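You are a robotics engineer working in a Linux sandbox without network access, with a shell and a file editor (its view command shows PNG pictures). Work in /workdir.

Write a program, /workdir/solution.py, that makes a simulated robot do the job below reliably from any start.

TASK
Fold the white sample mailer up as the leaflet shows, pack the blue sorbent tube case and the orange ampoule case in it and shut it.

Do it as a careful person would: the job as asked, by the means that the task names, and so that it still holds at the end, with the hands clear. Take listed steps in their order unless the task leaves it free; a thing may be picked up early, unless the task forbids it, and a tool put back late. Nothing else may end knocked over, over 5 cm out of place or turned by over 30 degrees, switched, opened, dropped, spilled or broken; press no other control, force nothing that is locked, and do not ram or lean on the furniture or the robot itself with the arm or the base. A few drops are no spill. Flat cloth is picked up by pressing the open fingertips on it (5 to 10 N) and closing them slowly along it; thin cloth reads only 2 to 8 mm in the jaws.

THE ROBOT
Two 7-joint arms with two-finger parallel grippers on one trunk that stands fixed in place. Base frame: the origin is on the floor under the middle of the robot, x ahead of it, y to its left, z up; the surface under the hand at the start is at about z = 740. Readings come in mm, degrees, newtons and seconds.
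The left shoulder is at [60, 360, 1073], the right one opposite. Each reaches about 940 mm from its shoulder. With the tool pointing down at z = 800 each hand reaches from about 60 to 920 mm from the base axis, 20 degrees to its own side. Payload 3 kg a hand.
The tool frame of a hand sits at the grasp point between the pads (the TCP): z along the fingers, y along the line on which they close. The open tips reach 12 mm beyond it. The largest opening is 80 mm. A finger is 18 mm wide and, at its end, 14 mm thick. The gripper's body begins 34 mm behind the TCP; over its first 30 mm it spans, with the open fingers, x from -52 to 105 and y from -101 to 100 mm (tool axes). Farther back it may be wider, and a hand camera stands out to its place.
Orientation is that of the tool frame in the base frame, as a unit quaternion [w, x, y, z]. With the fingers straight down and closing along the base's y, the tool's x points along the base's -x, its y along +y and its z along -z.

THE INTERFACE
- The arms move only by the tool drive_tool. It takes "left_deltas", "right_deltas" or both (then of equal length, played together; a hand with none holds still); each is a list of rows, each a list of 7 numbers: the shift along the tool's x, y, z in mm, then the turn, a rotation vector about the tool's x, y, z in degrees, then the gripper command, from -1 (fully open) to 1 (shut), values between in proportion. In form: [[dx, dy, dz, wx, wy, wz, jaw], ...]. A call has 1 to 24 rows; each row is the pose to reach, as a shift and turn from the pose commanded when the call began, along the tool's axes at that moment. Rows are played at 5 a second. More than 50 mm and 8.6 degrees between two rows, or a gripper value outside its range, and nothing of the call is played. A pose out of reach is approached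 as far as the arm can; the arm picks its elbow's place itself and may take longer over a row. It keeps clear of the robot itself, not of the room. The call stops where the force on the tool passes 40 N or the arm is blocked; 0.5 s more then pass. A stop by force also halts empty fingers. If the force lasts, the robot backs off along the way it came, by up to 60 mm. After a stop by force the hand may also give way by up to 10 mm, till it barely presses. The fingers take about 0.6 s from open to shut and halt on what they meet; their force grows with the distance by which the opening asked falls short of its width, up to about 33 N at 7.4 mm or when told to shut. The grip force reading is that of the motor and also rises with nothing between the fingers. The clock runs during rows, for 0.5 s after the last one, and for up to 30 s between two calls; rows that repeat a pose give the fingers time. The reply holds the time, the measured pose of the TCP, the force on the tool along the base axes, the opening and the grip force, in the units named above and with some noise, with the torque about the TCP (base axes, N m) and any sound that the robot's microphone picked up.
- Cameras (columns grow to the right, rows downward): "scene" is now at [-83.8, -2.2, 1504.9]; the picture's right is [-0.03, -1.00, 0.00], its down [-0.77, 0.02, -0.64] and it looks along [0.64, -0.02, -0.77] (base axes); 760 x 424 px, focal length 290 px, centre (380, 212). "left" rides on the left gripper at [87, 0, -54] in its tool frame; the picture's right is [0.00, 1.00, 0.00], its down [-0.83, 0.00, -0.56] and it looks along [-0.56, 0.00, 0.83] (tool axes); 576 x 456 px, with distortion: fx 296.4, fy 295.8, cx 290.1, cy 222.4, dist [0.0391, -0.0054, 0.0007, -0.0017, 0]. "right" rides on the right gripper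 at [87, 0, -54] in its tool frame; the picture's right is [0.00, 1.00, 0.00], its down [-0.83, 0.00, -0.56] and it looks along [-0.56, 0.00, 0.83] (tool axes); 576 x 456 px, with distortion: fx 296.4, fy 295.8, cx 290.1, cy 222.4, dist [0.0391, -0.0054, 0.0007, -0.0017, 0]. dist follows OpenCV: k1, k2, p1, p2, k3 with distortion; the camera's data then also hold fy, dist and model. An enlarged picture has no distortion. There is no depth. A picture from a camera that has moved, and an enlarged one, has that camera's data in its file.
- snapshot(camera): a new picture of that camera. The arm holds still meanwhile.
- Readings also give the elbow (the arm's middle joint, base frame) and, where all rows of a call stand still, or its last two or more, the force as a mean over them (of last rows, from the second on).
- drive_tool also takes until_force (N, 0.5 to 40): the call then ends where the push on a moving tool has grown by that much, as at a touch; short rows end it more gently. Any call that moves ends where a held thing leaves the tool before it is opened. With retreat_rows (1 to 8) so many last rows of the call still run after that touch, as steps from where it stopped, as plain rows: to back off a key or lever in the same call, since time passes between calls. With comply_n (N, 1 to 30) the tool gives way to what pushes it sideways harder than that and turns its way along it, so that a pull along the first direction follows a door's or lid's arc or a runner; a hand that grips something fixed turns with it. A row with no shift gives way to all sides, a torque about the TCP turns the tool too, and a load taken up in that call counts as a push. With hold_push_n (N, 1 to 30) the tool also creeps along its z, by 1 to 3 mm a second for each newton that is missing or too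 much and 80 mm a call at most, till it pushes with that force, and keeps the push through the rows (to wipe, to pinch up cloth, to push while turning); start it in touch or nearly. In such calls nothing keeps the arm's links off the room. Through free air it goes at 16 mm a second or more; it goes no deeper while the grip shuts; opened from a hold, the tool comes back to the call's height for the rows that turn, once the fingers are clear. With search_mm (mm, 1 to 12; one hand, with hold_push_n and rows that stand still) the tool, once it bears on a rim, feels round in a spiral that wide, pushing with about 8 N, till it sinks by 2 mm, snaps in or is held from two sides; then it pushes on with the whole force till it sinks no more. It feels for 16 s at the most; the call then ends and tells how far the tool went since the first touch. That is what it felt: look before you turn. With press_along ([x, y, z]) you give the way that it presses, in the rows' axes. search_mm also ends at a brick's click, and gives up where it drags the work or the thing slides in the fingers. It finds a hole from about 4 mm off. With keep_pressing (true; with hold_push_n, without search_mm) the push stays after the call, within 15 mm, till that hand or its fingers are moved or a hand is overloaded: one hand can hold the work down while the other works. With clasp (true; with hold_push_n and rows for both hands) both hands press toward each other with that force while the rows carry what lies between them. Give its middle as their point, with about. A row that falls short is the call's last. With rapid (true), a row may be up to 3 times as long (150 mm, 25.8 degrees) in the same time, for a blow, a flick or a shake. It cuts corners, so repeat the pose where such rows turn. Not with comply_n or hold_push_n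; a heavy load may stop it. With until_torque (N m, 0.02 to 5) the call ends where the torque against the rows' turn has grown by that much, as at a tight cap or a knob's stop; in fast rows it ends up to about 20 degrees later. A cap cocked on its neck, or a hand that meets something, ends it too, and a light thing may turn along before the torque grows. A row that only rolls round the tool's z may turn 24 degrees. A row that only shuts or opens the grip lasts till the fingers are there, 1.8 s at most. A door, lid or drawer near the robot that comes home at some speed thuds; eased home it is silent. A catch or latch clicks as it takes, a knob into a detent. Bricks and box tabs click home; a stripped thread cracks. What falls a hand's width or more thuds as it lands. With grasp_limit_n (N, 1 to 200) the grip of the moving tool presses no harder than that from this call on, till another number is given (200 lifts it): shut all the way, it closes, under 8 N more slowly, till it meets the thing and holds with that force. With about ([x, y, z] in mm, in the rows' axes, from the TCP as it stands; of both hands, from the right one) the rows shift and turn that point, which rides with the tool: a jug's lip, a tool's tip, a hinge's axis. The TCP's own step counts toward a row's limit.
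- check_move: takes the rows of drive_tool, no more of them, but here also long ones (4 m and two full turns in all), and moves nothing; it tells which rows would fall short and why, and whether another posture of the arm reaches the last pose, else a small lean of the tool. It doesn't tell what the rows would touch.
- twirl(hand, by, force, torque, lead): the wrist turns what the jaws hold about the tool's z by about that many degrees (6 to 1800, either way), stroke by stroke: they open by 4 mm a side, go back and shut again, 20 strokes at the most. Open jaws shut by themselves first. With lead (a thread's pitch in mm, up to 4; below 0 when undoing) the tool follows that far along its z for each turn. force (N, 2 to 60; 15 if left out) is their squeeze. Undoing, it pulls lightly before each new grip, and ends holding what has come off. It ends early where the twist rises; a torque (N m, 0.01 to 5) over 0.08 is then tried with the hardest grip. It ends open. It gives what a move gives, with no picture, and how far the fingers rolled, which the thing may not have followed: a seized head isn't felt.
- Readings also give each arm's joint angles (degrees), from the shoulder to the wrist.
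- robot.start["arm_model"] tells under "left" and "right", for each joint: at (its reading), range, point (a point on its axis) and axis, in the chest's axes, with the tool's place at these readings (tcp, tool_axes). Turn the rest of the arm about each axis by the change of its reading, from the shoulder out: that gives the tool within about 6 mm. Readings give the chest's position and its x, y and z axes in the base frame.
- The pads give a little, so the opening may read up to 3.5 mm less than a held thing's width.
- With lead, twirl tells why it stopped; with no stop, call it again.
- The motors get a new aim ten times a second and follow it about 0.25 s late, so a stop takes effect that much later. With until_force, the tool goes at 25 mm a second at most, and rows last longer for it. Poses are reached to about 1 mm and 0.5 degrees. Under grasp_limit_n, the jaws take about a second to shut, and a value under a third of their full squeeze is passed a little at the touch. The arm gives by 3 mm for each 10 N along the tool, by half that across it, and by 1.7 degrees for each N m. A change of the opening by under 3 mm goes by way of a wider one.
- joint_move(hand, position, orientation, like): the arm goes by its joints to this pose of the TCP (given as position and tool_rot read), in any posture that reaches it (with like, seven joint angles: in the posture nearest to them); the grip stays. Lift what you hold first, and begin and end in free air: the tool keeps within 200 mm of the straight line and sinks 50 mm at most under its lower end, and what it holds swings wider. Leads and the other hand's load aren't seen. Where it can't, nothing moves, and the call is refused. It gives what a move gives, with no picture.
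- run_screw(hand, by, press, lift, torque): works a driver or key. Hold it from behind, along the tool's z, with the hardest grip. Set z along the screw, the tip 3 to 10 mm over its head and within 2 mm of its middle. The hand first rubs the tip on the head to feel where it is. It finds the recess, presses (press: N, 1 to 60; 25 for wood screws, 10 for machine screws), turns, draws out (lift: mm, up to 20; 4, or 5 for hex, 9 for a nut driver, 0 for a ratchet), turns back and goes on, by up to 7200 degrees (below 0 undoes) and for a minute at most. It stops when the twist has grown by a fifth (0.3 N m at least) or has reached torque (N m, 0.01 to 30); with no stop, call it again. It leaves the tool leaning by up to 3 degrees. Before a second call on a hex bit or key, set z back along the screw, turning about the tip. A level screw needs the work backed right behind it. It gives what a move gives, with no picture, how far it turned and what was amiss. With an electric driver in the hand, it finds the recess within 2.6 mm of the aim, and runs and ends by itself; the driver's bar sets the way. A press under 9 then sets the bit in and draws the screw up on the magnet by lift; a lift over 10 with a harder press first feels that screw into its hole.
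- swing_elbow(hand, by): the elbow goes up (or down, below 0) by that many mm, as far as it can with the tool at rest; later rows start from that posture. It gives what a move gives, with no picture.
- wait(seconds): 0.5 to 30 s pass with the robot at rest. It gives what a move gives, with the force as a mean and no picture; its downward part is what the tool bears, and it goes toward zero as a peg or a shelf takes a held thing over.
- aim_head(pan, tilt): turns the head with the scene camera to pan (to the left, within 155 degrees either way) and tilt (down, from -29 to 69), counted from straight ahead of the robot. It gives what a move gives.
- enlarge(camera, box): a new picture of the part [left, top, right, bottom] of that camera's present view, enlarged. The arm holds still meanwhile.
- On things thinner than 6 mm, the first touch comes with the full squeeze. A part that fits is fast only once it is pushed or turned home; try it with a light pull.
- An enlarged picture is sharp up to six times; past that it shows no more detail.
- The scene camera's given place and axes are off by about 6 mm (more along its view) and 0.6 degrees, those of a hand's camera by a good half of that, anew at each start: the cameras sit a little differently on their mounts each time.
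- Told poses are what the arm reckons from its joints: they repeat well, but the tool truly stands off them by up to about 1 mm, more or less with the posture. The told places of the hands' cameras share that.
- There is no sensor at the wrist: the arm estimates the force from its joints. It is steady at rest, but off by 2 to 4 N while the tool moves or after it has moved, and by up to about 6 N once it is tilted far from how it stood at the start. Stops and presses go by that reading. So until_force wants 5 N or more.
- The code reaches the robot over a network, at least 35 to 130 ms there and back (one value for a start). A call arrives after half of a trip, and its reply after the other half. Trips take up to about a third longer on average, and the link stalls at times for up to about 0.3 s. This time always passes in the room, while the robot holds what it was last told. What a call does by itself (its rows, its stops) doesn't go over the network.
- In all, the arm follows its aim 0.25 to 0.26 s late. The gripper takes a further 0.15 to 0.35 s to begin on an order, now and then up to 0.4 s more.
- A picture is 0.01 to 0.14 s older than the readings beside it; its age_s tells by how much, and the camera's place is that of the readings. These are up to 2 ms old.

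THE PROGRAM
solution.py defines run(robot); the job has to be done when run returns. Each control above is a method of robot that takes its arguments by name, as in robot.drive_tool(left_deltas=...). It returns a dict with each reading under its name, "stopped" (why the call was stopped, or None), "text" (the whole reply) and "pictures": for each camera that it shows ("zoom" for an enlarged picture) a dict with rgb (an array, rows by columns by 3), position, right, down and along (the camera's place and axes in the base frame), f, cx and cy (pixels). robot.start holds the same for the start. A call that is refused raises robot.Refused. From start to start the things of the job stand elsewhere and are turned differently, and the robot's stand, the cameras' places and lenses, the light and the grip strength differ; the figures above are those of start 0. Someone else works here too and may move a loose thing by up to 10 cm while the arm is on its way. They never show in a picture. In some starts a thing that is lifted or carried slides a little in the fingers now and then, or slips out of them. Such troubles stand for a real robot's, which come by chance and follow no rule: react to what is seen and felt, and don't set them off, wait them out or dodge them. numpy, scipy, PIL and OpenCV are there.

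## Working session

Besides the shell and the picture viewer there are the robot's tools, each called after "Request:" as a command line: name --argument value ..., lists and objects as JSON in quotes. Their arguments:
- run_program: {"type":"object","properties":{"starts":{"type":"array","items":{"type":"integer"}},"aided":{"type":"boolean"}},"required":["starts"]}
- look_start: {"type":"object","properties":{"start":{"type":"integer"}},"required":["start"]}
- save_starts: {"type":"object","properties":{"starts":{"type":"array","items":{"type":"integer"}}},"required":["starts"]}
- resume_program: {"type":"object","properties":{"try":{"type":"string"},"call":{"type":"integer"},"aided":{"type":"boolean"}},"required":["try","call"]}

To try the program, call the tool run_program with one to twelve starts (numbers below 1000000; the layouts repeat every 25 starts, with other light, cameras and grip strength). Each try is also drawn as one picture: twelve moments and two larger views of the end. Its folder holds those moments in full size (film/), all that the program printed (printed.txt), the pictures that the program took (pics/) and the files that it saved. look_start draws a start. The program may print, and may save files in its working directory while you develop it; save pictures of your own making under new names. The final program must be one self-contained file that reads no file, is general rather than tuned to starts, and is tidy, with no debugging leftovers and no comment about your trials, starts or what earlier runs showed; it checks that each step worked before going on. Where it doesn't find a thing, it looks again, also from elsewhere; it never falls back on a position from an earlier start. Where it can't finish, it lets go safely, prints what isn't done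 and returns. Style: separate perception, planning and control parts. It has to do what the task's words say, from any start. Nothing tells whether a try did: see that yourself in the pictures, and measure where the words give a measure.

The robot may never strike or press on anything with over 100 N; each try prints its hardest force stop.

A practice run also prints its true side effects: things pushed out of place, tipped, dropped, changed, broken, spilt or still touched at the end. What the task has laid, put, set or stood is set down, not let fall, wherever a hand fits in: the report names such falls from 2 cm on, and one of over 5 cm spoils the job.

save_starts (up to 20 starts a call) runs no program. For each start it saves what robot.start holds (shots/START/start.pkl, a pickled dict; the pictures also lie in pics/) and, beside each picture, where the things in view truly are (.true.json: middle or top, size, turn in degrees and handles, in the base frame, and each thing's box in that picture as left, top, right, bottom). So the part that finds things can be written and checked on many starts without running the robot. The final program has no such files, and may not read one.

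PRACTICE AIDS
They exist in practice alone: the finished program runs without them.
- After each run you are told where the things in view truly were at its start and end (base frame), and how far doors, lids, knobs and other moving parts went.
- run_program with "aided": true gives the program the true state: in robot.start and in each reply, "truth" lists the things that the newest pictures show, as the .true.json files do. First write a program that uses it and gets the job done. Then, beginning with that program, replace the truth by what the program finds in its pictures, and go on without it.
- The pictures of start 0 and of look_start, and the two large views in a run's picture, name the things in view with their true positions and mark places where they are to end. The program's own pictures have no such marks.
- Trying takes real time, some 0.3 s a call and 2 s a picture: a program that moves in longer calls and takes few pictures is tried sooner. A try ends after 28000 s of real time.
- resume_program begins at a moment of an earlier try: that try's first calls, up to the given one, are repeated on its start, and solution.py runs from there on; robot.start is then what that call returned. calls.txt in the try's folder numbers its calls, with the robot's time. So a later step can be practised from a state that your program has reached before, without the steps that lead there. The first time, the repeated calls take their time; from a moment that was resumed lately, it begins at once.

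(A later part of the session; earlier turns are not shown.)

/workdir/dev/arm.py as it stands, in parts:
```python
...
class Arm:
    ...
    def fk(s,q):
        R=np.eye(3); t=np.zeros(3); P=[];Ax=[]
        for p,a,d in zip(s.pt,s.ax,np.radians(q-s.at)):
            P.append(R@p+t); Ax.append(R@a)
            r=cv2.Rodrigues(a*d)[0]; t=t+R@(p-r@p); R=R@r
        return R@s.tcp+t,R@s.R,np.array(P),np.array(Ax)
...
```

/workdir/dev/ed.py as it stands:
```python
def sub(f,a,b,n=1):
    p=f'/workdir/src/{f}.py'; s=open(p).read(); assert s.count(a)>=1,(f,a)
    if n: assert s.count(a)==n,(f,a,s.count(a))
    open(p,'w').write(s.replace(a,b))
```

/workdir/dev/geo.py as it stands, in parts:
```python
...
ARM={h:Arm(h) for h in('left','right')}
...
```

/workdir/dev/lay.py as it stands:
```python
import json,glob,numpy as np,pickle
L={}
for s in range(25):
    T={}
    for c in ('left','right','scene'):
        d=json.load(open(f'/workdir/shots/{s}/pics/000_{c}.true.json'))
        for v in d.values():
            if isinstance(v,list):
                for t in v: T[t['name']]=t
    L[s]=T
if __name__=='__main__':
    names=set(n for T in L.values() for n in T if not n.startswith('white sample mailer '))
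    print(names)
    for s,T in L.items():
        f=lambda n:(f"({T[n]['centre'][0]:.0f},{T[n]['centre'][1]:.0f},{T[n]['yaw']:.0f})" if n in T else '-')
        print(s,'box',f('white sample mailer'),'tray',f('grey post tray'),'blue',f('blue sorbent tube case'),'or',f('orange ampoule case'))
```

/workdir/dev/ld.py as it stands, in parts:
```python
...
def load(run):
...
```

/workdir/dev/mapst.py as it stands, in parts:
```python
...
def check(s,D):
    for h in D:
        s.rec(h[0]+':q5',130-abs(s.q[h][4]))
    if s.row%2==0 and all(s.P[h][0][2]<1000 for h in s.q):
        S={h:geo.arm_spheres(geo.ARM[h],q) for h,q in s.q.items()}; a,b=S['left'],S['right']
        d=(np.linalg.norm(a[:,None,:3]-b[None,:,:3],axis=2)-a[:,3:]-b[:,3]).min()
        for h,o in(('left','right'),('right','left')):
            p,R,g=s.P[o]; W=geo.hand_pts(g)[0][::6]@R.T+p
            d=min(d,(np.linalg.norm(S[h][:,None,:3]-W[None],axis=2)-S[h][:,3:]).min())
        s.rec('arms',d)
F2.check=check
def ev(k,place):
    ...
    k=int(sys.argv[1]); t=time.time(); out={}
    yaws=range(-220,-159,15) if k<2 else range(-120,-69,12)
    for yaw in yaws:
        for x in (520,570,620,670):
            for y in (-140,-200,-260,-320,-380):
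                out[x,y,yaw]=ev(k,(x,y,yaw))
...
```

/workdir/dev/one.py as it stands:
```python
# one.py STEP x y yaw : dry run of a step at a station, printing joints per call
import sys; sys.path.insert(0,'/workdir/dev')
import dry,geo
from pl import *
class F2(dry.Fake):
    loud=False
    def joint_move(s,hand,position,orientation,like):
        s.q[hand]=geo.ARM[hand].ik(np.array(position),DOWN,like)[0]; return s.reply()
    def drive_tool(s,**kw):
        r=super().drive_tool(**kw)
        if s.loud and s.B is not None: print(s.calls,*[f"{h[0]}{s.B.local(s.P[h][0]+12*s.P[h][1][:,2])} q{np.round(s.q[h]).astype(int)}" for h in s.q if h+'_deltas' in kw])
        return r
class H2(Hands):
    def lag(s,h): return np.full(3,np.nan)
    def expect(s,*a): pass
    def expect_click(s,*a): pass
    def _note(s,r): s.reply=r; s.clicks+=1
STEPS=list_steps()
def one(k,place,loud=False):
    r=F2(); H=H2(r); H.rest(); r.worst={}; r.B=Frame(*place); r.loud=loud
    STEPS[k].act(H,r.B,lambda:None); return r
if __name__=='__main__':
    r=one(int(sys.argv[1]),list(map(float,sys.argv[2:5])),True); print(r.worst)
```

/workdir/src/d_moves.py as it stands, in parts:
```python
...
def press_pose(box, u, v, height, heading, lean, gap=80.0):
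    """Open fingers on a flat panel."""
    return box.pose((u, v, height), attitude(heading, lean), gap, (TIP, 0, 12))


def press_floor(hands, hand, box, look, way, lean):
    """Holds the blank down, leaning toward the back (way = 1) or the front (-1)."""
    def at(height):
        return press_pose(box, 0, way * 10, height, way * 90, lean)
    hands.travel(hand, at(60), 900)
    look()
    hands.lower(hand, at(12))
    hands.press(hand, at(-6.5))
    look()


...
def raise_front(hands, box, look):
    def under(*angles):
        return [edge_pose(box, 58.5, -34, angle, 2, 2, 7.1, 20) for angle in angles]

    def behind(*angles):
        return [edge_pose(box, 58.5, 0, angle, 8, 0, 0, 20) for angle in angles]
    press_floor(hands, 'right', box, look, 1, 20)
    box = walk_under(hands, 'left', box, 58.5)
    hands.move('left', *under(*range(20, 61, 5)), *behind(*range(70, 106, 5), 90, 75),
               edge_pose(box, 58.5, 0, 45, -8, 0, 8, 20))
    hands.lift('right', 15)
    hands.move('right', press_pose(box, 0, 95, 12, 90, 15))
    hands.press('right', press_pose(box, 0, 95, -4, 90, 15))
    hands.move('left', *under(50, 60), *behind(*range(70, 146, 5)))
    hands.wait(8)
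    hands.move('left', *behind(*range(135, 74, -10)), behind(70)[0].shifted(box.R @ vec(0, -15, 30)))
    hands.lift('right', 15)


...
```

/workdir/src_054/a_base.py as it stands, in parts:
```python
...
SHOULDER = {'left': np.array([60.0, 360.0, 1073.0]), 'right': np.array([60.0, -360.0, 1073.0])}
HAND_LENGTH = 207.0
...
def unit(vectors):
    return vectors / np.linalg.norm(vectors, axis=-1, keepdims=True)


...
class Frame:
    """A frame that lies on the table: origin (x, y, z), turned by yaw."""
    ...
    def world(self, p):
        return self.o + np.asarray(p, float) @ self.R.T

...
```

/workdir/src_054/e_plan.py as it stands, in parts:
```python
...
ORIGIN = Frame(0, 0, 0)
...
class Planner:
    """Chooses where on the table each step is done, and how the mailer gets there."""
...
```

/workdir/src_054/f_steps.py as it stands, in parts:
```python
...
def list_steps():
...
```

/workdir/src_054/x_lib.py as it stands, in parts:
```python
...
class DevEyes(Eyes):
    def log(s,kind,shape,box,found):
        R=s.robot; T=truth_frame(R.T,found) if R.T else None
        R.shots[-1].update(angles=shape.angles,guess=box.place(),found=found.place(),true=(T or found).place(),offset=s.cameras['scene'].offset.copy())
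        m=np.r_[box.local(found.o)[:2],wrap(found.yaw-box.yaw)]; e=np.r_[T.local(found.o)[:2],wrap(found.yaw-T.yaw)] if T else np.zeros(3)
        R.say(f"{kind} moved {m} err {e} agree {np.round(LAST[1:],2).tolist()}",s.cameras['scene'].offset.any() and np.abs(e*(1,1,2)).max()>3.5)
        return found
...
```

```bash
cd /workdir && cat > dev/meet.py <<'E'
import sys,glob,pickle; sys.path.insert(0,'/workdir/dev')
import geo,numpy as np
np.set_printoptions(precision=0,suppress=True,linewidth=200)
def segs(h,q):
    t,R,P,Ax=geo.ARM[h].fk(np.array(q,float)); z=R[:,2]; j7=t-207*z
    return dict(fore=(P[3],P[5]),off=(P[5],j7),hand=(j7,t-50*z),up=(P[1],P[3])),Ax
def dist(a,b):
    A=np.linspace(*a,12);B=np.linspace(*b,12); return np.linalg.norm(A[:,None]-B[None],axis=2).min()
rows=[]
for d in sorted(glob.glob('/workdir/runs/0[4-9]*_start*')):
    try: D=pickle.load(open(d+'/log.pkl','rb'))
    except Exception: continue
    if isinstance(D,dict): D=D['log']
    for r in D:
        if 'left_joint angles' not in r: continue
        meet='meet the other' in r['text']
        if max(r['left_position'][2],r['right_position'][2])>1000 and not meet: continue
        a,_=segs('left',r['left_joint angles']); b,_=segs('right',r['right_joint angles'])
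        ds={(k,m):dist(a[k],b[m]) for k in('fore','off','hand') for m in('fore','off','hand')}
        rows.append((d.split('/')[-1],r['n'],r.get('tag'),meet,ds,r))
pickle.dump(rows,open('/workdir/dev/meet.pkl','wb'))
for x in rows:
    if x[3]: print(x[:3],np.array(list(x[4].values())),np.array(x[5]['left_joint angles']),np.array(x[5]['right_joint angles']))
for k in rows[0][4]:
    x=min((x for x in rows if not x[3]),key=lambda x:x[4][k]); print(k,round(x[4][k]),x[:3])
E
python3 dev/meet.py; python3 - <<'E'
import pickle
D=pickle.load(open('/workdir/runs/054_start61/log.pkl','rb'))
for r in D['log']:
    if r['n'] in (46,65,115,30): print(r['n'],[l for l in r['text'].split('\n') if 'reach' in l])
E
```

```text
('046_start0', 122, 'left ears') [239. 239. 267. 176. 176. 195. 176. 176. 167.] [ 36.  50.   5.  90. -33.  31.  76.] [  17.   25.   -3.  134.   57.   24. -130.]
('046_start0', 153, 'left ears') [238. 238. 266. 175. 175. 195. 175. 175. 165.] [ 38.  50.   3.  90. -30.  30.  74.] [  16.   25.   -3.  134.   56.   24. -130.]
('046_start0', 184, 'left ears') [239. 239. 269. 177. 177. 199. 177. 177. 168.] [ 40.  50.   1.  90. -28.  30.  73.] [  16.   25.   -3.  134.   57.   24. -130.]
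('046_start1', 120, 'left ears') [238. 238. 266. 175. 175. 193. 175. 175. 165.] [ 37.  50.   5.  90. -32.  31.  75.] [  17.   25.   -4.  134.   56.   24. -129.]
('046_start1', 151, 'left ears') [236. 236. 266. 173. 173. 195. 173. 173. 165.] [ 39.  50.   2.  90. -30.  30.  74.] [  17.   25.   -4.  134.   58.   24. -131.]
('046_start1', 182, 'left ears') [236. 236. 265. 175. 175. 195. 175. 175. 165.] [ 40.  50.   1.  90. -27.  30.  72.] [  17.   25.   -4.  134.   58.   25. -130.]
('046_start11', 52, 'front wall') [263. 280. 333. 220. 231. 267. 183. 183. 204.] [ 31.  46.  18.  77. -15.  59. -31.] [   1.   34.    4.  122.   38.   29. -125.]
('046_start13', 143, 'left ears') [239. 239. 268. 176. 176. 195. 176. 176. 167.] [ 36.  50.   5.  90. -33.  31.  75.] [  17.   25.   -4.  135.   57.   24. -130.]
('046_start13', 174, 'left ears') [239. 239. 268. 176. 176. 197. 176. 176. 166.] [ 38.  50.   4.  90. -31.  30.  75.] [  16.   25.   -3.  134.   57.   24. -130.]
('046_start13', 205, 'left ears') [237. 237. 266. 176. 176. 196. 176. 176. 167.] [ 40.  50.   1.  90. -28.  30.  73.] [  16.   25.   -3.  134.   57.   24. -130.]
('046_start16', 147, 'left ears') [237. 237. 272. 172. 172. 200. 172. 172. 169.] [ 40.  56.   6.  78. -31.  37.  76.] [  13.   24.   -7.  135.   56.   27. -135.]
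('046_start16', 179, 'left ears') [236. 236. 271. 171. 171. 199. 171. 171. 168.] [ 40.  56.   6.  78. -31.  37.  76.] [  12.   24.   -7.  135.   56.   28. -135.]
('046_start16', 211, 'left ears') [237. 237. 273. 172. 172. 200. 172. 172. 169.] [ 40.  56.   6.  78. -30.  37.  75.] [  12.   25.   -6.  135.   56.   27. -135.]
('046_start2', 118, 'left ears') [238. 238. 267. 175. 175. 194. 175. 175. 166.] [ 36.  50.   5.  90. -32.  31.  76.] [  17.   25.   -3.  134.   57.   24. -129.]
('046_start2', 149, 'left ears') [236. 236. 265. 174. 174. 194. 174. 174. 165.] [ 38.  50.   2.  90. -30.  30.  74.] [  16.   25.   -3.  134.   57.   24. -130.]
('046_start2', 180, 'left ears') [236. 236. 265. 175. 175. 195. 175. 175. 165.] [ 40.  50.   1.  90. -28.  30.  73.] [  16.   25.   -3.  134.   57.   24. -129.]
('046_start21', 138, 'left ears') [239. 239. 270. 175. 175. 198. 175. 175. 168.] [ 37.  51.   6.  87. -32.  33.  76.] [  16.   24.   -5.  135.   57.   26. -132.]
('046_start21', 169, 'left ears') [238. 238. 270. 174. 174. 198. 174. 174. 167.] [ 39.  51.   3.  87. -30.  32.  75.] [  16.   25.   -5.  135.   57.   25. -132.]
('046_start21', 200, 'left ears') [237. 237. 269. 174. 174. 198. 174. 174. 168.] [ 40.  52.   2.  87. -28.  32.  74.] [  16.   25.   -5.  134.   57.   26. -132.]
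('046_start24', 139, 'left ears') [239. 239. 267. 175. 175. 194. 175. 175. 166.] [ 36.  50.   5.  90. -33.  31.  76.] [  16.   25.   -3.  134.   56.   24. -129.]
('046_start24', 170, 'left ears') [237. 237. 266. 176. 176. 196. 176. 176. 166.] [ 38.  50.   3.  90. -30.  30.  73.] [  16.   25.   -3.  134.   57.   24. -130.]
('046_start24', 201, 'left ears') [234. 234. 263. 174. 174. 193. 174. 174. 165.] [ 40.  50.   1.  90. -28.  30.  72.] [  16.   25.   -2.  134.   57.   24. -129.]
('046_start3', 133, 'left ears') [242. 242. 275. 174. 174. 200. 174. 174. 169.] [ 38.  43.   2. 103. -35.  24.  80.] [  23.   22.   -5.  140.   65.   22. -133.]
('046_start3', 165, 'left ears') [242. 242. 274. 172. 172. 199. 172. 172. 168.] [ 39.  43.   2. 103. -35.  24.  80.] [  25.   22.   -7.  140.   65.   23. -133.]
('046_start3', 197, 'left ears') [241. 241. 275. 172. 172. 200. 172. 172. 168.] [ 38.  43.   3. 102. -35.  25.  80.] [  26.   22.   -8.  139.   67.   23. -135.]
('046_start9', 346, 'left side wall') [253. 265. 319. 174. 181. 236. 174. 178. 186.] [ 48.  48.  -4.  82. -22.  48.  90.] [  -4.   39.    8.  106.   20.   44. -133.]
('046_start9', 348, 'left side wall') [253. 265. 319. 174. 181. 236. 174. 178. 186.] [ 48.  48.  -4.  82. -22.  48.  90.] [  -4.   39.    8.  106.   20.   44. -133.]
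('054_start61', 46, 'front wall') [263. 280. 336. 218. 230. 270. 182. 182. 206.] [ 30.  45.  20.  79. -16.  59. -30.] [   0.   32.    4.  126.   42.   28. -127.]
('054_start61', 62, 'front wall') [267. 280. 333. 220. 230. 266. 184. 184. 203.] [ 30.  46.  21.  77. -18.  60. -30.] [  -5.   33.    9.  126.   37.   26. -124.]
('054_start61', 65, 'front wall') [232. 232. 267. 172. 172. 193. 172. 172. 148.] [ 33.  64.  19.  68. -22.  51. -29.] [  -5.   33.    9.  126.   37.   26. -124.]
('054_start61', 66, 'front wall') [232. 232. 267. 172. 172. 193. 172. 172. 148.] [ 33.  64.  19.  68. -22.  51. -29.] [  -5.   33.    9.  126.   37.   26. -124.]
('054_start61', 67, 'front wall') [232. 232. 267. 172. 172. 193. 172. 172. 148.] [ 33.  64.  19.  68. -22.  51. -29.] [  -5.   33.    9.  126.   37.   26. -124.]
('054_start61', 68, 'front wall') [232. 232. 267. 172. 172. 193. 172. 172. 148.] [ 33.  64.  19.  68. -22.  51. -29.] [  -5.   33.    9.  126.   37.   26. -124.]
('054_start61', 69, 'front wall') [232. 232. 267. 172. 172. 193. 172. 172. 148.] [ 33.  64.  19.  68. -22.  51. -29.] [  -5.   33.    9.  126.   37.   26. -124.]
('054_start61', 70, 'front wall') [232. 232. 267. 172. 172. 193. 172. 172. 148.] [ 33.  64.  19.  68. -22.  51. -29.] [  -5.   33.    9.  126.   37.   26. -124.]
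('054_start61', 71, 'front wall') [232. 232. 267. 172. 172. 193. 172. 172. 148.] [ 33.  64.  19.  68. -22.  51. -29.] [  -5.   33.    9.  126.   37.   26. -124.]
('054_start61', 72, 'front wall') [232. 232. 267. 172. 172. 193. 172. 172. 148.] [ 33.  64.  19.  68. -22.  51. -29.] [  -5.   33.    9.  126.   37.   26. -124.]
('054_start61', 73, 'front wall') [232. 232. 267. 172. 172. 193. 172. 172. 148.] [ 33.  64.  19.  68. -22.  51. -29.] [  -5.   33.    9.  126.   37.   26. -124.]
('054_start61', 74, 'front wall') [232. 232. 267. 172. 172. 193. 172. 172. 148.] [ 33.  64.  19.  68. -22.  51. -29.] [  -5.   33.    9.  126.   37.   26. -124.]
('054_start61', 76, 'front wall') [238. 238. 278. 173. 173. 201. 172. 172. 150.] [ 24.  65.  33.  69. -37.  55. -23.] [  -5.   33.    9.  126.   37.   26. -124.]
('054_start61', 91, 'front wall') [270. 281. 328. 225. 232. 262. 185. 185. 198.] [ 31.  47.  20.  75. -17.  60. -31.] [ -11.   33.   14.  127.   31.   24. -120.]
('054_start61', 92, 'front wall') [267. 277. 323. 222. 228. 257. 184. 184. 194.] [ 31.  48.  20.  75. -17.  60. -31.] [ -11.   33.   14.  127.   31.   24. -120.]
('054_start61', 115, 'front wall') [238. 238. 270. 191. 191. 211. 171. 170. 111.] [ 29.  64.  27.  69. -16.  36. -38.] [ -16.   34.   18.  127.   25.   23. -116.]
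('fore', 'fore') 212 ('054_start71', 189, 'right ears')
('fore', 'off') 209 ('042_start0', 19, None)
('fore', 'hand') 187 ('041_start0', 39, None)
('off', 'fore') 139 ('054_start61', 275, 'right ears')
('off', 'off') 139 ('054_start61', 275, 'right ears')
('off', 'hand') 186 ('051_start54', 59, 'front wall')
('hand', 'fore') 130 ('054_start61', 274, 'right ears')
('hand', 'off') 130 ('054_start61', 274, 'right ears')
('hand', 'hand') 140 ('051_start54', 62, 'front wall')
30 ['right hand out of reach, approached as far as the arm can: row 5 (row 5: joint 6 at its end (1 is at the shoulder); short by 5.0 mm and 2.0 degrees)']
46 ['left hand out of reach, approached as far as the arm can: row 17 (row 17: the arm would meet the other arm; short by 12.0 mm and 1.0 degrees)']
65 ['left hand out of reach, approached as far as the arm can: row 5 (row 5: the arm would meet the other arm; short by 4.0 mm and 0.0 degrees)']
115 ['left hand out of reach, approached as far as the arm can: row 17 (row 17: the arm would meet the other arm; short by 5.0 mm and 0.0 degrees)']
```

```bash
cd /workdir && cat > dev/meet2.py <<'E'
import sys,glob,pickle; sys.path.insert(0,'/workdir/dev')
import geo,numpy as np
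np.set_printoptions(precision=0,suppress=True,linewidth=200)
rows=pickle.load(open('/workdir/dev/meet.pkl','rb'))
rows=[x for x in rows if x[4]['hand','fore']<260 or x[4]['off','fore']<260]
F=[]
for x in rows:
    t,R,P,Ax=geo.ARM['left'].fk(np.array(x[5]['left_joint angles'],float)); t2,R2,P2,A2=geo.ARM['right'].fk(np.array(x[5]['right_joint angles'],float))
    F.append((t,R[:,2],P2[5],A2[5],A2[4],P[5],R[:,1]))
t,z,w,a6,a5,lw,ly=np.array(F).transpose(1,0,2); meet=np.array([x[3] for x in rows]); print(len(rows),meet.sum(),a6[meet][0],a5[meet][0])
def dist(a,b,lo,hi):
    B=w+a*a6+b*a5; s=np.clip(np.sum((t-B)*z,1),lo,hi); return np.linalg.norm(t-s[:,None]*z-B,axis=1)
res=[]
for a in range(-120,121,15):
  for b in range(-90,91,15):
    for lo,hi in((50,207),(100,207),(50,250),(100,260),(120,290)):
        d=dist(a,b,lo,hi); res.append(((d[~meet]<np.percentile(d[meet],90)).sum(),np.median(d[meet]),d[meet].std(),d[~meet].min(),a,b,lo,hi))
for r in sorted(res)[:10]: print(np.round(r))
r=sorted(res)[0]; d=dist(*r[4:])
print(d[meet])
import collections
best=collections.defaultdict(list)
for x,v in zip(rows,d):
    if not x[3] and x[0][:2]=='05': best[x[2]].append((round(v),x[0],x[1]))
for k,v in best.items(): print(k,sorted(v)[:8])
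E
python3 dev/meet2.py
```

```text
2145 43 [1. 1. 0.] [ 0.  0. -1.]
[ 85.  95.   5.  81. 105. -60. 100. 260.]
[ 86.  92.   3.  80. 105. -45.  50. 250.]
[ 86. 110.   5.  94.  90. -60.  50. 250.]
[ 86. 117.   2. 106.  75. -15. 100. 207.]
[ 86. 121.   5. 106.  75. -60.  50. 250.]
[ 87.  86.   4.  69. 120. -60. 100. 260.]
[ 89. 101.   5.  83. 105. -60.  50. 250.]
[ 89. 105.   5.  93.  90. -60. 100. 260.]
[ 90. 124.   7. 104.  75. -75. 100. 260.]
[ 90. 128.   2. 119.  60. -15. 100. 207.]
[ 95.  94.  96.  93.  93.  94.  96.  95.  95.  95.  94.  93.  94.  94.  93.  94.  95.  95.  95.  95.  94.  93.  98.  96.  96.  85.  85.  96.  98.  96.  96.  96.  96.  96.  96.  96.  96.  96.  96.
  89. 100. 100. 119.]
front wall [(89, '054_start61', 77), (95, '054_start61', 47), (96, '054_start61', 48), (96, '054_start61', 49), (96, '054_start61', 63), (96, '054_start61', 75), (100, '054_start61', 64), (100, '054_start61', 94)]
back wall [(147, '051_start52', 86), (151, '051_start52', 85), (156, '051_start52', 84), (162, '054_start69', 99), (164, '054_start69', 98), (167, '051_start57', 85), (168, '051_start57', 84), (169, '054_start69', 97)]
left ears [(110, '054_start66', 125), (110, '054_start66', 126), (112, '054_start59', 154), (113, '054_start59', 155), (113, '054_start62', 149), (113, '054_start62', 150), (114, '051_start50', 133), (114, '051_start53', 158)]
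right ears [(102, '054_start62', 191), (103, '054_start62', 192), (105, '054_start71', 186), (106, '054_start71', 185), (107, '054_start83', 199), (108, '054_start83', 200), (109, '054_start56', 201), (110, '054_start56', 202)]
right side wall [(119, '054_start61', 312), (128, '054_start61', 313), (128, '054_start61', 316), (131, '054_start61', 315), (132, '054_start61', 314), (132, '054_start66', 207), (133, '054_start61', 317), (137, '054_start59', 237)]
left side wall [(130, '054_start66', 233), (130, '054_start66', 246), (132, '054_start66', 252), (133, '054_start66', 235), (134, '051_start57', 249), (134, '054_start56', 274), (134, '054_start59', 263), (134, '054_start59', 265)]
tuck flap [(183, '054_start67', 351), (183, '054_start67', 352), (184, '051_start54', 397), (184, '051_start54', 398), (184, '051_start57', 336), (184, '051_start57', 337), (185, '051_start50', 327), (185, '054_start56', 366)]
```

```bash
cd /workdir && python3 - <<'E'
s=open('dev/mapst.py').read()
a=s.index("    if s.row%2==0"); b=s.index("F2.check=check")
s=s[:a]+"""    if all(s.P[h][0][2]<1000 for h in s.q):
        _,_,P2,A2=geo.ARM['right'].fk(s.q['right']); B=P2[5]+75*A2[5]-15*A2[4]; t,R,_=s.P['left']; z=R[:,2]
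        s.rec('arms',np.linalg.norm(t-np.clip((t-B)@z,100,207)*z-B)-117)
"""+s[b:]
s=s.replace("range(-220,-159,15) if k<2 else range(-120,-69,12)","range(-220,-159,10) if k<2 else range(-120,-69,10)").replace("(520,570,620,670)","(500,540,580,620,660,700)").replace("(-140,-200,-260,-320,-380)","(-100,-140,-180,-220,-260,-300,-340,-380)")
open('dev/mapst.py','w').write(s)
E
cat > dev/showmap.py <<'E'
import pickle,sys,numpy as np
for k in sys.argv[1:]:
    M=pickle.load(open(f'/workdir/dev/map{k}.pkl','rb')); xs,ys,ws=[sorted({p[i] for p in M}) for i in range(3)]
    print('step',k,'rows y, groups yaw',ws,'cols x',xs)
    def c(v):
        if v[0]<3: return '  L'
        if v[1]<3: return '  R'
        if min(v[3:])<0: return ' l5' if v[3]<0 else ' r5'
        return f'{min(v[2],99):3.0f}'
    for y in ys[::-1]: print(f'{y:5}',' |'.join(''.join(c(M[x,y,w]) for x in xs) for w in ws))
E
export OMP_NUM_THREADS=1 OPENBLAS_NUM_THREADS=1; (for k in 0 2 4; do python3 dev/mapst.py $k; done) & (for k in 1 3 5; do python3 dev/mapst.py $k; done); wait; python3 dev/showmap.py 0 1 2 3 4 5
```

```text
124.0855987071991
168.41503977775574
135.04885339736938
106.01188111305237
113.13402032852173
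144.50766730308533
step 0 rows y, groups yaw [-220, -210, -200, -190, -180, -170, -160] cols x [500, 540, 580, 620, 660, 700]
 -100  -1 20 40 59 74  L | -4 12 28 43 56  L | -8  4 18 30 41 50 |-12 -2  8 18 27 36 |-16 -8 -0  8 15 22 |-20-14 -8 -2  3  9 |-23-20-16-12 -8 -4
 -140 -11  6 26 45  L  L |-13  1 16 31 45  L |-15 -5  8 20 31  L |-18-10  0 10 19 28 |-21-15 -7  0  8 15 |-24-19-14 -9 -3  2 |-26-24-20-17-13 -9
 -180 -18 -3 14  L  L  L |-19 -7  7 22  L  L |-20-11 -0 12 23  L |-22-15 -7  3 12  L |-24-19-13 -6  1  8 |-26-23-19-14 -9 -4 |-28-26-24-21-18-14
 -220 -21-10  6  L  L  L |-22-13 -1  L  L  L |-24-16 -6  5  L  L |-25-20-12 -3  5  L |-26-23-17-11 -4  L |-28-26-22-18-13 -9 |-28-28-27-24-22-18
 -260 -23-15  L  L  L  L |-24-17 -6  L  L  L |-25-20-11  L  L  L |-26-23-16 -8  L  L |-27-25-21-15  L  L |-28-27-25-22-18  L |-28-29-28-27-25  L
 -300 -25  L  L  L  L  L |-25-20  L  L  L  L |-26-22  L  L  L  L |-27-25-19  L  L  L |-28-27-23-19  L  L |-28-28-27-24  L  L |-28-29-30-29  L  L
 -340   L  L  L  L  L  L |  L  L  L  L  L  L |-27  L  L  L  L  L |-27-26  L  L  L  L |-28-28  L  L  L  L |-28-29-28  L  L  L |-27-29-30  L  L  L
 -380   L  L  L  L  L  L |  L  L  L  L  L  L |  L  L  L  L  L  L |-28  L  L  L  L  L |-28  L  L  L  L  L |-27  L  L  L  L  L |-26-29  L  L  L  L
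step 1 rows y, groups yaw [-220, -210, -200, -190, -180, -170, -160] cols x [500, 540, 580, 620, 660, 700]
 -100   R  R  R  R  R  R |  L  R  R  R  R  R |  L 99 95 84 74 64 | 99 99 99 90 80 71 | 99 99 99 96 87 79 | 99 99 99 99 94 87 | 99 99 99 99 99  R
 -140   R  R  R  R  R  L |  R  R 98 85 74  L |  R 99 99 91 80  L | 99 99 99 96 86 77 | 99 99 99 99 93 85 | 99 99 99 99 99 93 | 99 99 99 99  R  R
 -180   R  R  R  R  L  L |  R  R 99 92  L  L |  R 99 99 97 86  L | 99 99 99 99 92  L | 99 99 99 99 99  L | 99 99 99 99 99  L | 99 99 99 99  R  R
 -220   R  R 99  L  L  L |  R  R 99 98  L  L | 99 99 99 99  L  L | 99 99 99 99  L  L | 99 99 99 99  L  L | 99 99 99 99 99  L | 99 99 99 99  R  L
 -260   R  R  L  L  L  L |  R 99 99  L  L  L | 99 99 99  L  L  L | 99 99 99  L  L  L | 99 99 99  L  L  L | 99 99 99 99  L  L | 99 99 99  R  L  L
 -300   R  L  L  L  L  L | 99 99  L  L  L  L | 99 99  L  L  L  L | 99 99  L  L  L  L | 99 99  L  L  L  L | 99 99 99  L  L  L | 99 99  L  L  L  L
 -340   L  L  L  L  L  L |  L  L  L  L  L  L | 99  L  L  L  L  L | 99  L  L  L  L  L | 99  L  L  L  L  L | 99  L  L  L  L  L |  L  L  L  L  L  L
 -380   L  L  L  L  L  L |  L  L  L  L  L  L |  L  L  L  L  L  L |  L  L  L  L  L  L |  L  L  L  L  L  L |  L  L  L  L  L  L |  L  L  L  L  L  L
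step 2 rows y, groups yaw [-120, -110, -100, -90, -80, -70] cols x [500, 540, 580, 620, 660, 700]
 -100  r5 19 23 30  L  L | 19 19 23 29 37  L |  L 19 22 27 33 40 |  L  L  L 24 29 35 |  L  L  L  L 25 29 |  L  L  L  L  L 23
 -140  21 19 21  L  L  L | 19 18 20 25 32  L |  L 18 20 24 29 36 |  L  L  L 22 26 31 |  L  L  L  L 22 25 |  L  L  L  L  L 20
 -180  21 19 19  L  L  L | 19 18 19 23  L  L |  L 17 18 21 26  L |  L  L 17 20 23 27 |  L  L  L 17 20 23 |  L  L  L  L l5 18
 -220  21 18  L  L  L  L | 19 17 18 21  L  L |  L 17 17 20 24  L |  L  L 16 18 21 25 |  L  L  L 16 18 20 |  L  L  L  L  L  L
 -260  21 18  L  L  L  L | 19 17 17  L  L  L | 18 16 17 18 22  L |  L 16 16 17 19  L |  L  L 14 15 16  L |  L  L  L l5 l5  L
 -300  20  L  L  L  L  L | 19 17 17  L  L  L | 18 16 16 17  L  L | 17 15 15 16  L  L |  L l5 l5 14  L  L |  L  L l5 l5  L  L
 -340   L  L  L  L  L  L | 19 17  L  L  L  L | 17 16  L  L  L  L | 17 15 14  L  L  L | l5  L  L  L  L  L |  L  L l5  L  L  L
 -380   L  L  L  L  L  L | 18  L  L  L  L  L | 17  L  L  L  L  L | 16  L  L  L  L  L | l5  L  L  L  L  L |  L  L  L  L  L  L
step 3 rows y, groups yaw [-120, -110, -100, -90, -80, -70] cols x [500, 540, 580, 620, 660, 700]
 -100   R  R  R  R  R  R |  R  R  R  R  R  R |  R  R  R 95 99 99 |  R 35 40 88 92 90 | r5 50 66 78 62 48 | r5 -6  2  9 15 20
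 -140   R  R  R  R  R  R |  R  R  R  R  R  R |  R  R 26 62 97 99 |  R 47 41 80 87 81 | r5 r5  7 70 29 36 | r5-10 -7 -1  5 10
 -180   R  R  R  R  R  R |  R  R  R  R  R 99 |  R  R 32 45 91 96 | r5 r5 49 69 82 71 | r5 r5 -4  6 16 24 | r5 -5-10 -8 -3  R
 -220   R  R  R  R  R  R |  R  R  R  R 93 99 |  R  R 43 43 86 91 | r5 r5 r5 66 74 54 | r5 r5 -9 -3  5 13 | 37  6 -8-11 -9  R
 -260   R  R  R  R  R  L |  R  R  R 28 73 97 | r5 r5 49 50 82 86 | r5 r5 -7  4 16 28 | r5  5 -9 -9 -3  4 | 36 18 -2-10-12  R
 -300   R  R  R  R  R  L |  R  R  R 33 70  L | r5 r5 r5 58 78 76 | r5 r5-10 -4  7 17 | r5 16 -5-11 -8 -3 | 30 28  6 -6  R  R
 -340   R  R  R 23  L  L | r5 r5 51 42  L  L | r5 r5 -8  4 72  L | r5 11 -8 -9 -1  L | 36 25  0-10-11  R | 26 26 13 -2  R  R
 -380   R  R  R  L  L  L | r5 r5 r5  L  L  L | r5 r5 r5 -2  L  L | r5 18 -5-10  L  L | 30 30  6 -7-12  L | 23 23 19  3  R  L
step 4 rows y, groups yaw [-120, -110, -100, -90, -80, -70] cols x [500, 540, 580, 620, 660, 700]
 -100   R 99 99 99 99 99 | 99 99 99 99 99 99 | 86 90 90 89 89 88 | 71 71 71 70 69 68 | 50 53 52 51 50 49 | 29 36 35 34 33 31
 -140   R 99 99 99 99 99 |  R 96 99 99 99 99 | 76 80 81 81 81 81 | 61 62 62 62 62 61 | 34 45 45 44 44 43 | 30 22 26 28 27  R
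 -180   R 99 99 99 99 99 |  R 86 91 93 93 94 | 66 71 73 73 74 74 | 36 51 54 55 55 55 | 24 29 38 37 37 37 | 23 23 21 22 22  R
 -220   R  R 99 99 99 99 |  R 77 82 84 86 86 |  R 62 64 65 66 67 | 28 38 47 47 48 48 | 29 28 24 31 31 31 | 18 18 18 17 17  R
 -260   R 82 91 95 97  L |  R  R 74 76 78 79 | 36 53 56 58 59 60 | 35 25 39 40 41 42 | 22 24 24 22 25 25 | 13 13 13 13  R  R
 -300   R 75 82 87  L  L |  R  R 65 68 70  L |  R 32 48 50 52 53 | 28 30 23 34 35 36 | 17 18 19 20 20 20 |  9  9  9  9  R  R
 -340   R  R 75 79  L  L |  R 53 57 61  L  L |  R 25 38 43 45  L | 21 24 25 23 29  L | 12 13 14 15 15  R |  7  7  7  R  R  R
 -380   R  R 67  L  L  L |  R 32 50  L  L  L | 27 31 25 36  L  L | 16 18 20 21  L  L |  9 10 10 11  R  L |  6  5  5  R  R  L
step 5 rows y, groups yaw [-120, -110, -100, -90, -80, -70] cols x [500, 540, 580, 620, 660, 700]
 -100  r5 35 36 39  L  L | 36 34 35 38 44  L | 34 33 34 36 40 46 | 33 32 33 34 37 41 | 32 31 31 32 34 36 | 31 30 30 30 31 32
 -140  35 36 35 37  L  L | 35 34 34 36 40  L | 35 33 33 34 37 42 | 34 32 32 33 35 38 | 33 31 31 31 32 34 | l5 30 30 29 29 30
 -180  35 36 34  L  L  L | 34 34 33 34 37  L | 34 33 32 33 35  L | 34 32 31 32 33 35 | 33 31 30 30 31 32 |  L l5 29 29 28 29
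 -220  34 36 34  L  L  L | 34 34 33 33  L  L | 33 33 32 32 34  L | 33 32 31 31 32  L | 32 32 30 30 30  L |  L  L  L  L 28 28
 -260  34 35 34  L  L  L | 33 34 33  L  L  L | 33 33 32 32  L  L | 32 32 31 30  L  L | 32 32 30 29  L  L |  L  L  L  L  L  L
 -300  34 35  L  L  L  L | 33 34  L  L  L  L | 32 33 32  L  L  L | 32 32 31  L  L  L | 31 32 30  L  L  L |  L  L  L  L  L  L
 -340  33  L  L  L  L  L | 33  L  L  L  L  L | 32 33  L  L  L  L | 31 32  L  L  L  L |  L  L  L  L  L  L |  L  L  L  L  L  L
 -380   L  L  L  L  L  L |  L  L  L  L  L  L |  L  L  L  L  L  L | 31  L  L  L  L  L |  L  L  L  L  L  L |  L  L  L  L  L  L
```

```bash
cd /workdir && python3 - <<'E'
exec(open('/workdir/dev/ed.py').read())
sub('d_moves','''def press_floor(hands, hand, box, look, way, lean):''','''def press_floor(hands, hand, box, look, way, lean, u=0.0):''')
sub('d_moves','''press_pose(box, 0, way * 10, height''','''press_pose(box, u, way * 10, height''')
sub('d_moves',"""press_floor(hands, 'right', box, look, 1, 20)""","""press_floor(hands, 'right', box, look, 1, 20, 30)""")
sub('d_moves',"""press_pose(box, 0, 95,""","""press_pose(box, 30, 95,""",2)
E
export OMP_NUM_THREADS=1 OPENBLAS_NUM_THREADS=1; python3 dev/mapst.py 0 & cat > dev/sing.py <<'E'
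import sys; sys.path.insert(0,'/workdir/dev')
from pl import *
P=Planner(list_steps(),None)
def bend(hand,poses,place):
    B=Frame(*place); out=[]
    for p in poses:
        w=B.world(p.p-ORIGIN.o-HAND_LENGTH*p.R[:,2])-SHOULDER[hand]; z=B.R@p.R[:,2]
        f=unit(unit(w*(1,1,0))-0.6*Z); out.append(np.degrees(np.arccos(f@z)))
    return min(out)
for k in (1,2,3,4,5):
  M=pickle.load(open(f'/workdir/dev/map{k}.pkl','rb')); xs,ys,ws=[sorted({p[i] for p in M}) for i in range(3)]
  h='left' if k in(2,5) else 'right'; print(k,h)
  for y in ys[::-1]: print(f'{y:5}',' |'.join(''.join(f'{bend(h,P.demands[k].poses[h],(x,y,w)):3.0f}' for x in xs) for w in ws))
E
python3 dev/sing.py; wait; python3 dev/showmap.py 0
```

```text
1 right
 -100  34 34 35 36 36 36 | 37 38 39 39 40 40 | 41 42 43 44 44 45 | 46 47 47 48 49 49 | 51 51 52 53 53 53 | 53 53 53 53 53 53 | 53 53 53 53 53 53
 -140  35 36 36 37 37 38 | 39 39 40 41 41 42 | 43 44 45 45 46 46 | 48 49 49 50 50 51 | 53 53 53 53 53 53 | 53 53 53 53 53 53 | 54 54 54 54 54 54
 -180  37 37 38 38 38 39 | 41 41 42 42 43 43 | 45 46 46 47 47 48 | 50 51 51 52 52 52 | 53 53 53 53 53 53 | 53 53 53 53 53 53 | 54 54 54 54 54 54
 -220  38 39 39 40 40 40 | 43 43 44 44 44 45 | 47 48 48 49 49 49 | 52 53 53 53 53 53 | 53 53 53 53 53 53 | 54 54 54 54 54 53 | 54 54 54 54 54 54
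 -260  40 41 41 41 42 42 | 45 45 46 46 46 46 | 50 50 50 51 51 51 | 53 53 53 53 53 53 | 54 53 53 53 53 53 | 54 54 54 54 54 54 | 54 54 54 54 54 54
 -300  43 43 43 43 43 43 | 47 48 48 48 48 48 | 52 52 52 53 53 53 | 53 53 53 53 53 53 | 54 54 54 53 53 53 | 54 54 54 54 54 54 | 55 55 54 54 54 54
 -340  45 45 45 45 45 45 | 50 50 50 50 50 50 | 53 53 53 53 53 53 | 54 53 53 53 53 53 | 54 54 54 54 54 54 | 54 54 54 54 54 54 | 55 55 55 55 55 54
 -380  48 47 47 47 47 47 | 52 52 52 52 51 51 | 53 53 53 53 53 53 | 54 54 54 53 53 53 | 54 54 54 54 54 54 | 55 55 54 54 54 54 | 55 55 55 55 55 55
2 left
 -100  27 28 28 29 29 29 | 26 26 26 26 27 27 | 27 26 26 26 26 26 | 31 30 29 28 28 27 | 36 36 34 33 32 31 | 24 26 28 29 31 32
 -140  27 27 27 28 28 29 | 26 26 26 26 26 26 | 28 27 27 26 26 26 | 32 31 30 29 29 28 | 32 34 36 35 34 33 | 20 22 24 26 28 29
 -180  26 27 27 27 28 28 | 26 26 26 26 26 26 | 29 28 27 27 27 26 | 34 33 31 31 30 29 | 29 31 33 34 35 34 | 16 19 21 23 25 26
 -220  26 26 26 27 27 27 | 27 26 26 26 26 26 | 30 29 28 28 27 27 | 36 34 33 32 31 30 | 25 28 30 31 33 34 | 13 16 18 20 22 23
 -260  26 26 26 26 27 27 | 27 27 26 26 26 26 | 31 30 29 28 28 27 | 34 35 34 33 32 31 | 22 25 27 29 30 32 | 10 13 15 17 19 21
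 -300  26 26 26 26 26 27 | 28 27 27 26 26 26 | 32 31 30 29 28 28 | 31 33 35 34 33 32 | 20 22 24 26 28 29 |  8 11 13 15 17 19
 -340  26 26 26 26 26 26 | 28 28 27 27 26 26 | 33 32 31 30 29 29 | 29 31 33 34 34 33 | 18 20 22 24 26 27 |  6  9 11 13 15 16
 -380  26 26 26 26 26 26 | 29 28 28 27 27 27 | 34 33 32 31 30 29 | 27 29 31 32 34 34 | 15 18 20 22 24 25 |  5  7  9 11 13 14
3 right
 -100  38 38 37 36 36 35 | 32 31 30 30 29 29 | 27 27 27 26 26 26 | 26 26 26 26 26 26 | 27 27 28 28 28 28 | 30 30 31 31 31 31
 -140  37 36 35 34 33 33 | 29 29 28 28 28 28 | 26 26 26 26 26 26 | 26 26 26 26 26 27 | 28 29 29 29 29 29 | 32 32 32 33 33 33
 -180  33 32 32 31 31 31 | 27 27 27 27 27 27 | 26 26 26 26 26 26 | 27 27 27 27 27 27 | 30 30 30 30 30 30 | 34 34 34 34 34 34
 -220  29 29 29 29 29 29 | 26 26 26 26 26 26 | 26 26 26 26 26 26 | 28 28 28 28 28 28 | 32 32 32 32 32 32 | 35 35 36 36 36 36
 -260  27 27 27 27 27 28 | 26 26 26 26 26 26 | 27 27 27 27 27 27 | 30 30 30 30 29 29 | 35 34 34 34 33 33 | 36 36 36 36 36 36
 -300  26 26 26 26 27 27 | 26 26 26 26 26 26 | 29 28 28 28 28 27 | 33 32 32 31 31 31 | 35 35 35 35 35 35 | 38 38 38 37 37 37
 -340  26 26 26 26 26 26 | 27 27 27 26 26 26 | 31 30 29 29 29 28 | 35 34 33 33 32 32 | 37 36 36 36 36 36 | 39 39 39 39 38 38
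 -380  26 26 26 26 26 26 | 29 28 28 27 27 27 | 33 32 31 30 30 30 | 36 35 35 35 34 34 | 38 38 37 37 37 37 | 41 41 40 40 40 39
4 right
 -100  42 42 43 43 44 44 | 45 44 44 43 43 43 | 41 41 41 41 41 40 | 39 39 39 39 39 39 | 39 39 39 39 39 39 | 39 39 39 39 39 39
 -140  45 45 45 46 46 45 | 43 43 42 42 42 42 | 40 40 40 40 40 40 | 39 39 39 39 39 39 | 39 39 39 39 39 39 | 39 39 39 39 39 39
 -180  45 45 45 44 44 44 | 41 41 41 41 41 41 | 39 39 39 39 39 39 | 39 39 39 39 39 39 | 39 39 39 39 39 39 | 39 39 40 40 40 40
 -220  43 43 43 43 43 43 | 40 40 40 40 40 40 | 39 39 39 39 39 39 | 39 39 39 39 39 39 | 39 39 39 39 39 39 | 40 40 40 40 40 40
 -260  41 41 42 42 42 42 | 39 39 40 40 40 40 | 39 39 39 39 39 39 | 39 39 39 39 39 39 | 39 39 39 39 39 39 | 41 41 41 41 41 41
 -300  40 40 40 41 41 41 | 39 39 39 39 39 39 | 39 39 39 39 39 39 | 39 39 39 39 39 39 | 40 40 40 40 40 40 | 42 42 41 41 41 41
 -340  39 39 40 40 40 40 | 39 39 39 39 39 39 | 39 39 39 39 39 39 | 39 39 39 39 39 39 | 41 41 40 40 40 40 | 43 42 42 42 42 42
 -380  39 39 39 39 39 40 | 39 39 39 39 39 39 | 39 39 39 39 39 39 | 40 40 40 40 40 39 | 42 41 41 41 41 41 | 44 44 43 43 43 43
5 left
 -100  39 39 39 39 39 39 | 39 39 39 39 39 39 | 41 41 40 40 40 40 | 44 43 43 42 42 42 | 42 44 45 45 45 44 | 35 36 38 39 40 41
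 -140  39 39 39 39 39 39 | 40 40 39 39 39 39 | 42 41 41 41 40 40 | 45 44 44 43 43 42 | 40 42 43 44 45 45 | 32 34 35 36 38 39
 -180  39 39 39 39 39 39 | 40 40 40 39 39 39 | 43 42 41 41 41 40 | 45 45 44 44 43 43 | 38 40 41 42 43 44 | 28 31 33 34 35 37
 -220  39 39 39 39 39 39 | 41 40 40 40 40 39 | 43 43 42 42 41 41 | 43 45 45 45 44 44 | 36 38 39 40 41 42 | 25 28 30 32 33 35
 -260  40 39 39 39 39 39 | 41 41 40 40 40 40 | 44 43 43 42 42 41 | 42 43 44 45 45 44 | 34 36 37 38 40 41 | 23 25 27 29 31 32
 -300  40 40 39 39 39 39 | 42 41 41 40 40 40 | 45 44 43 43 42 42 | 40 42 43 44 45 45 | 32 34 35 37 38 39 | 21 23 25 27 29 30
 -340  40 40 40 39 39 39 | 42 42 41 41 41 40 | 45 45 44 43 43 42 | 39 40 41 43 44 45 | 29 31 33 35 36 37 | 19 21 23 25 26 28
 -380  40 40 40 40 39 39 | 43 42 42 41 41 41 | 44 45 45 44 43 43 | 37 39 40 41 42 43 | 27 29 31 33 35 36 | 17 19 21 23 25 26
129.77851676940918
step 0 rows y, groups yaw [-220, -210, -200, -190, -180, -170, -160] cols x [500, 540, 580, 620, 660, 700]
 -100  11 34 56 73 86  L |  6 23 41 58 72  L |  1 15 29 43 56 66 | -4  7 19 31 41 50 | -9  1 10 20 28 36 |-13 -6  2  9 16 22 |-17-12 -6 -1  5 10
 -140  -3 18 40 59  L  L | -5 11 28 45 60  L | -8  4 18 32 45  L |-12 -1 10 22 32 42 |-15 -7  2 12 20 28 |-18-12 -5  2  9 15 |-21-17-12 -7 -2  3
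 -180 -11  6 26  L  L  L |-12  1 17 34  L  L |-15 -4 10 23 36  L |-17 -8  2 14 24  L |-19-12 -4  5 13 21 |-22-17-10 -4  3  9 |-24-20-16-12 -7 -2
 -220 -16 -2 16  L  L  L |-17 -6  9  L  L  L |-19 -9  2 15  L  L |-21-13 -4  7 17  L |-22-17 -9 -1  7  L |-24-20-15 -9 -3  4 |-25-23-20-16-12 -7
 -260 -19 -7  L  L  L  L |-20-10  3  L  L  L |-21-14 -3  L  L  L |-23-17 -8  1  L  L |-24-20-13 -6  L  L |-25-23-18-13 -7  L |-26-25-23-19-15  L
 -300 -21  L  L  L  L  L |-22-14  L  L  L  L |-23-17  L  L  L  L |-24-19-12  L  L  L |-25-22-16-10  L  L |-26-24-21-16  L  L |-27-26-25-22  L  L
 -340   L  L  L  L  L  L |  L  L  L  L  L  L |-24  L  L  L  L  L |-25-21  L  L  L  L |-26-23  L  L  L  L |-26-25-23  L  L  L |-27-27-26  L  L  L
 -380   L  L  L  L  L  L |  L  L  L  L  L  L |  L  L  L  L  L  L |-25  L  L  L  L  L |-26  L  L  L  L  L |-27  L  L  L  L  L |-27-28  L  L  L  L
```

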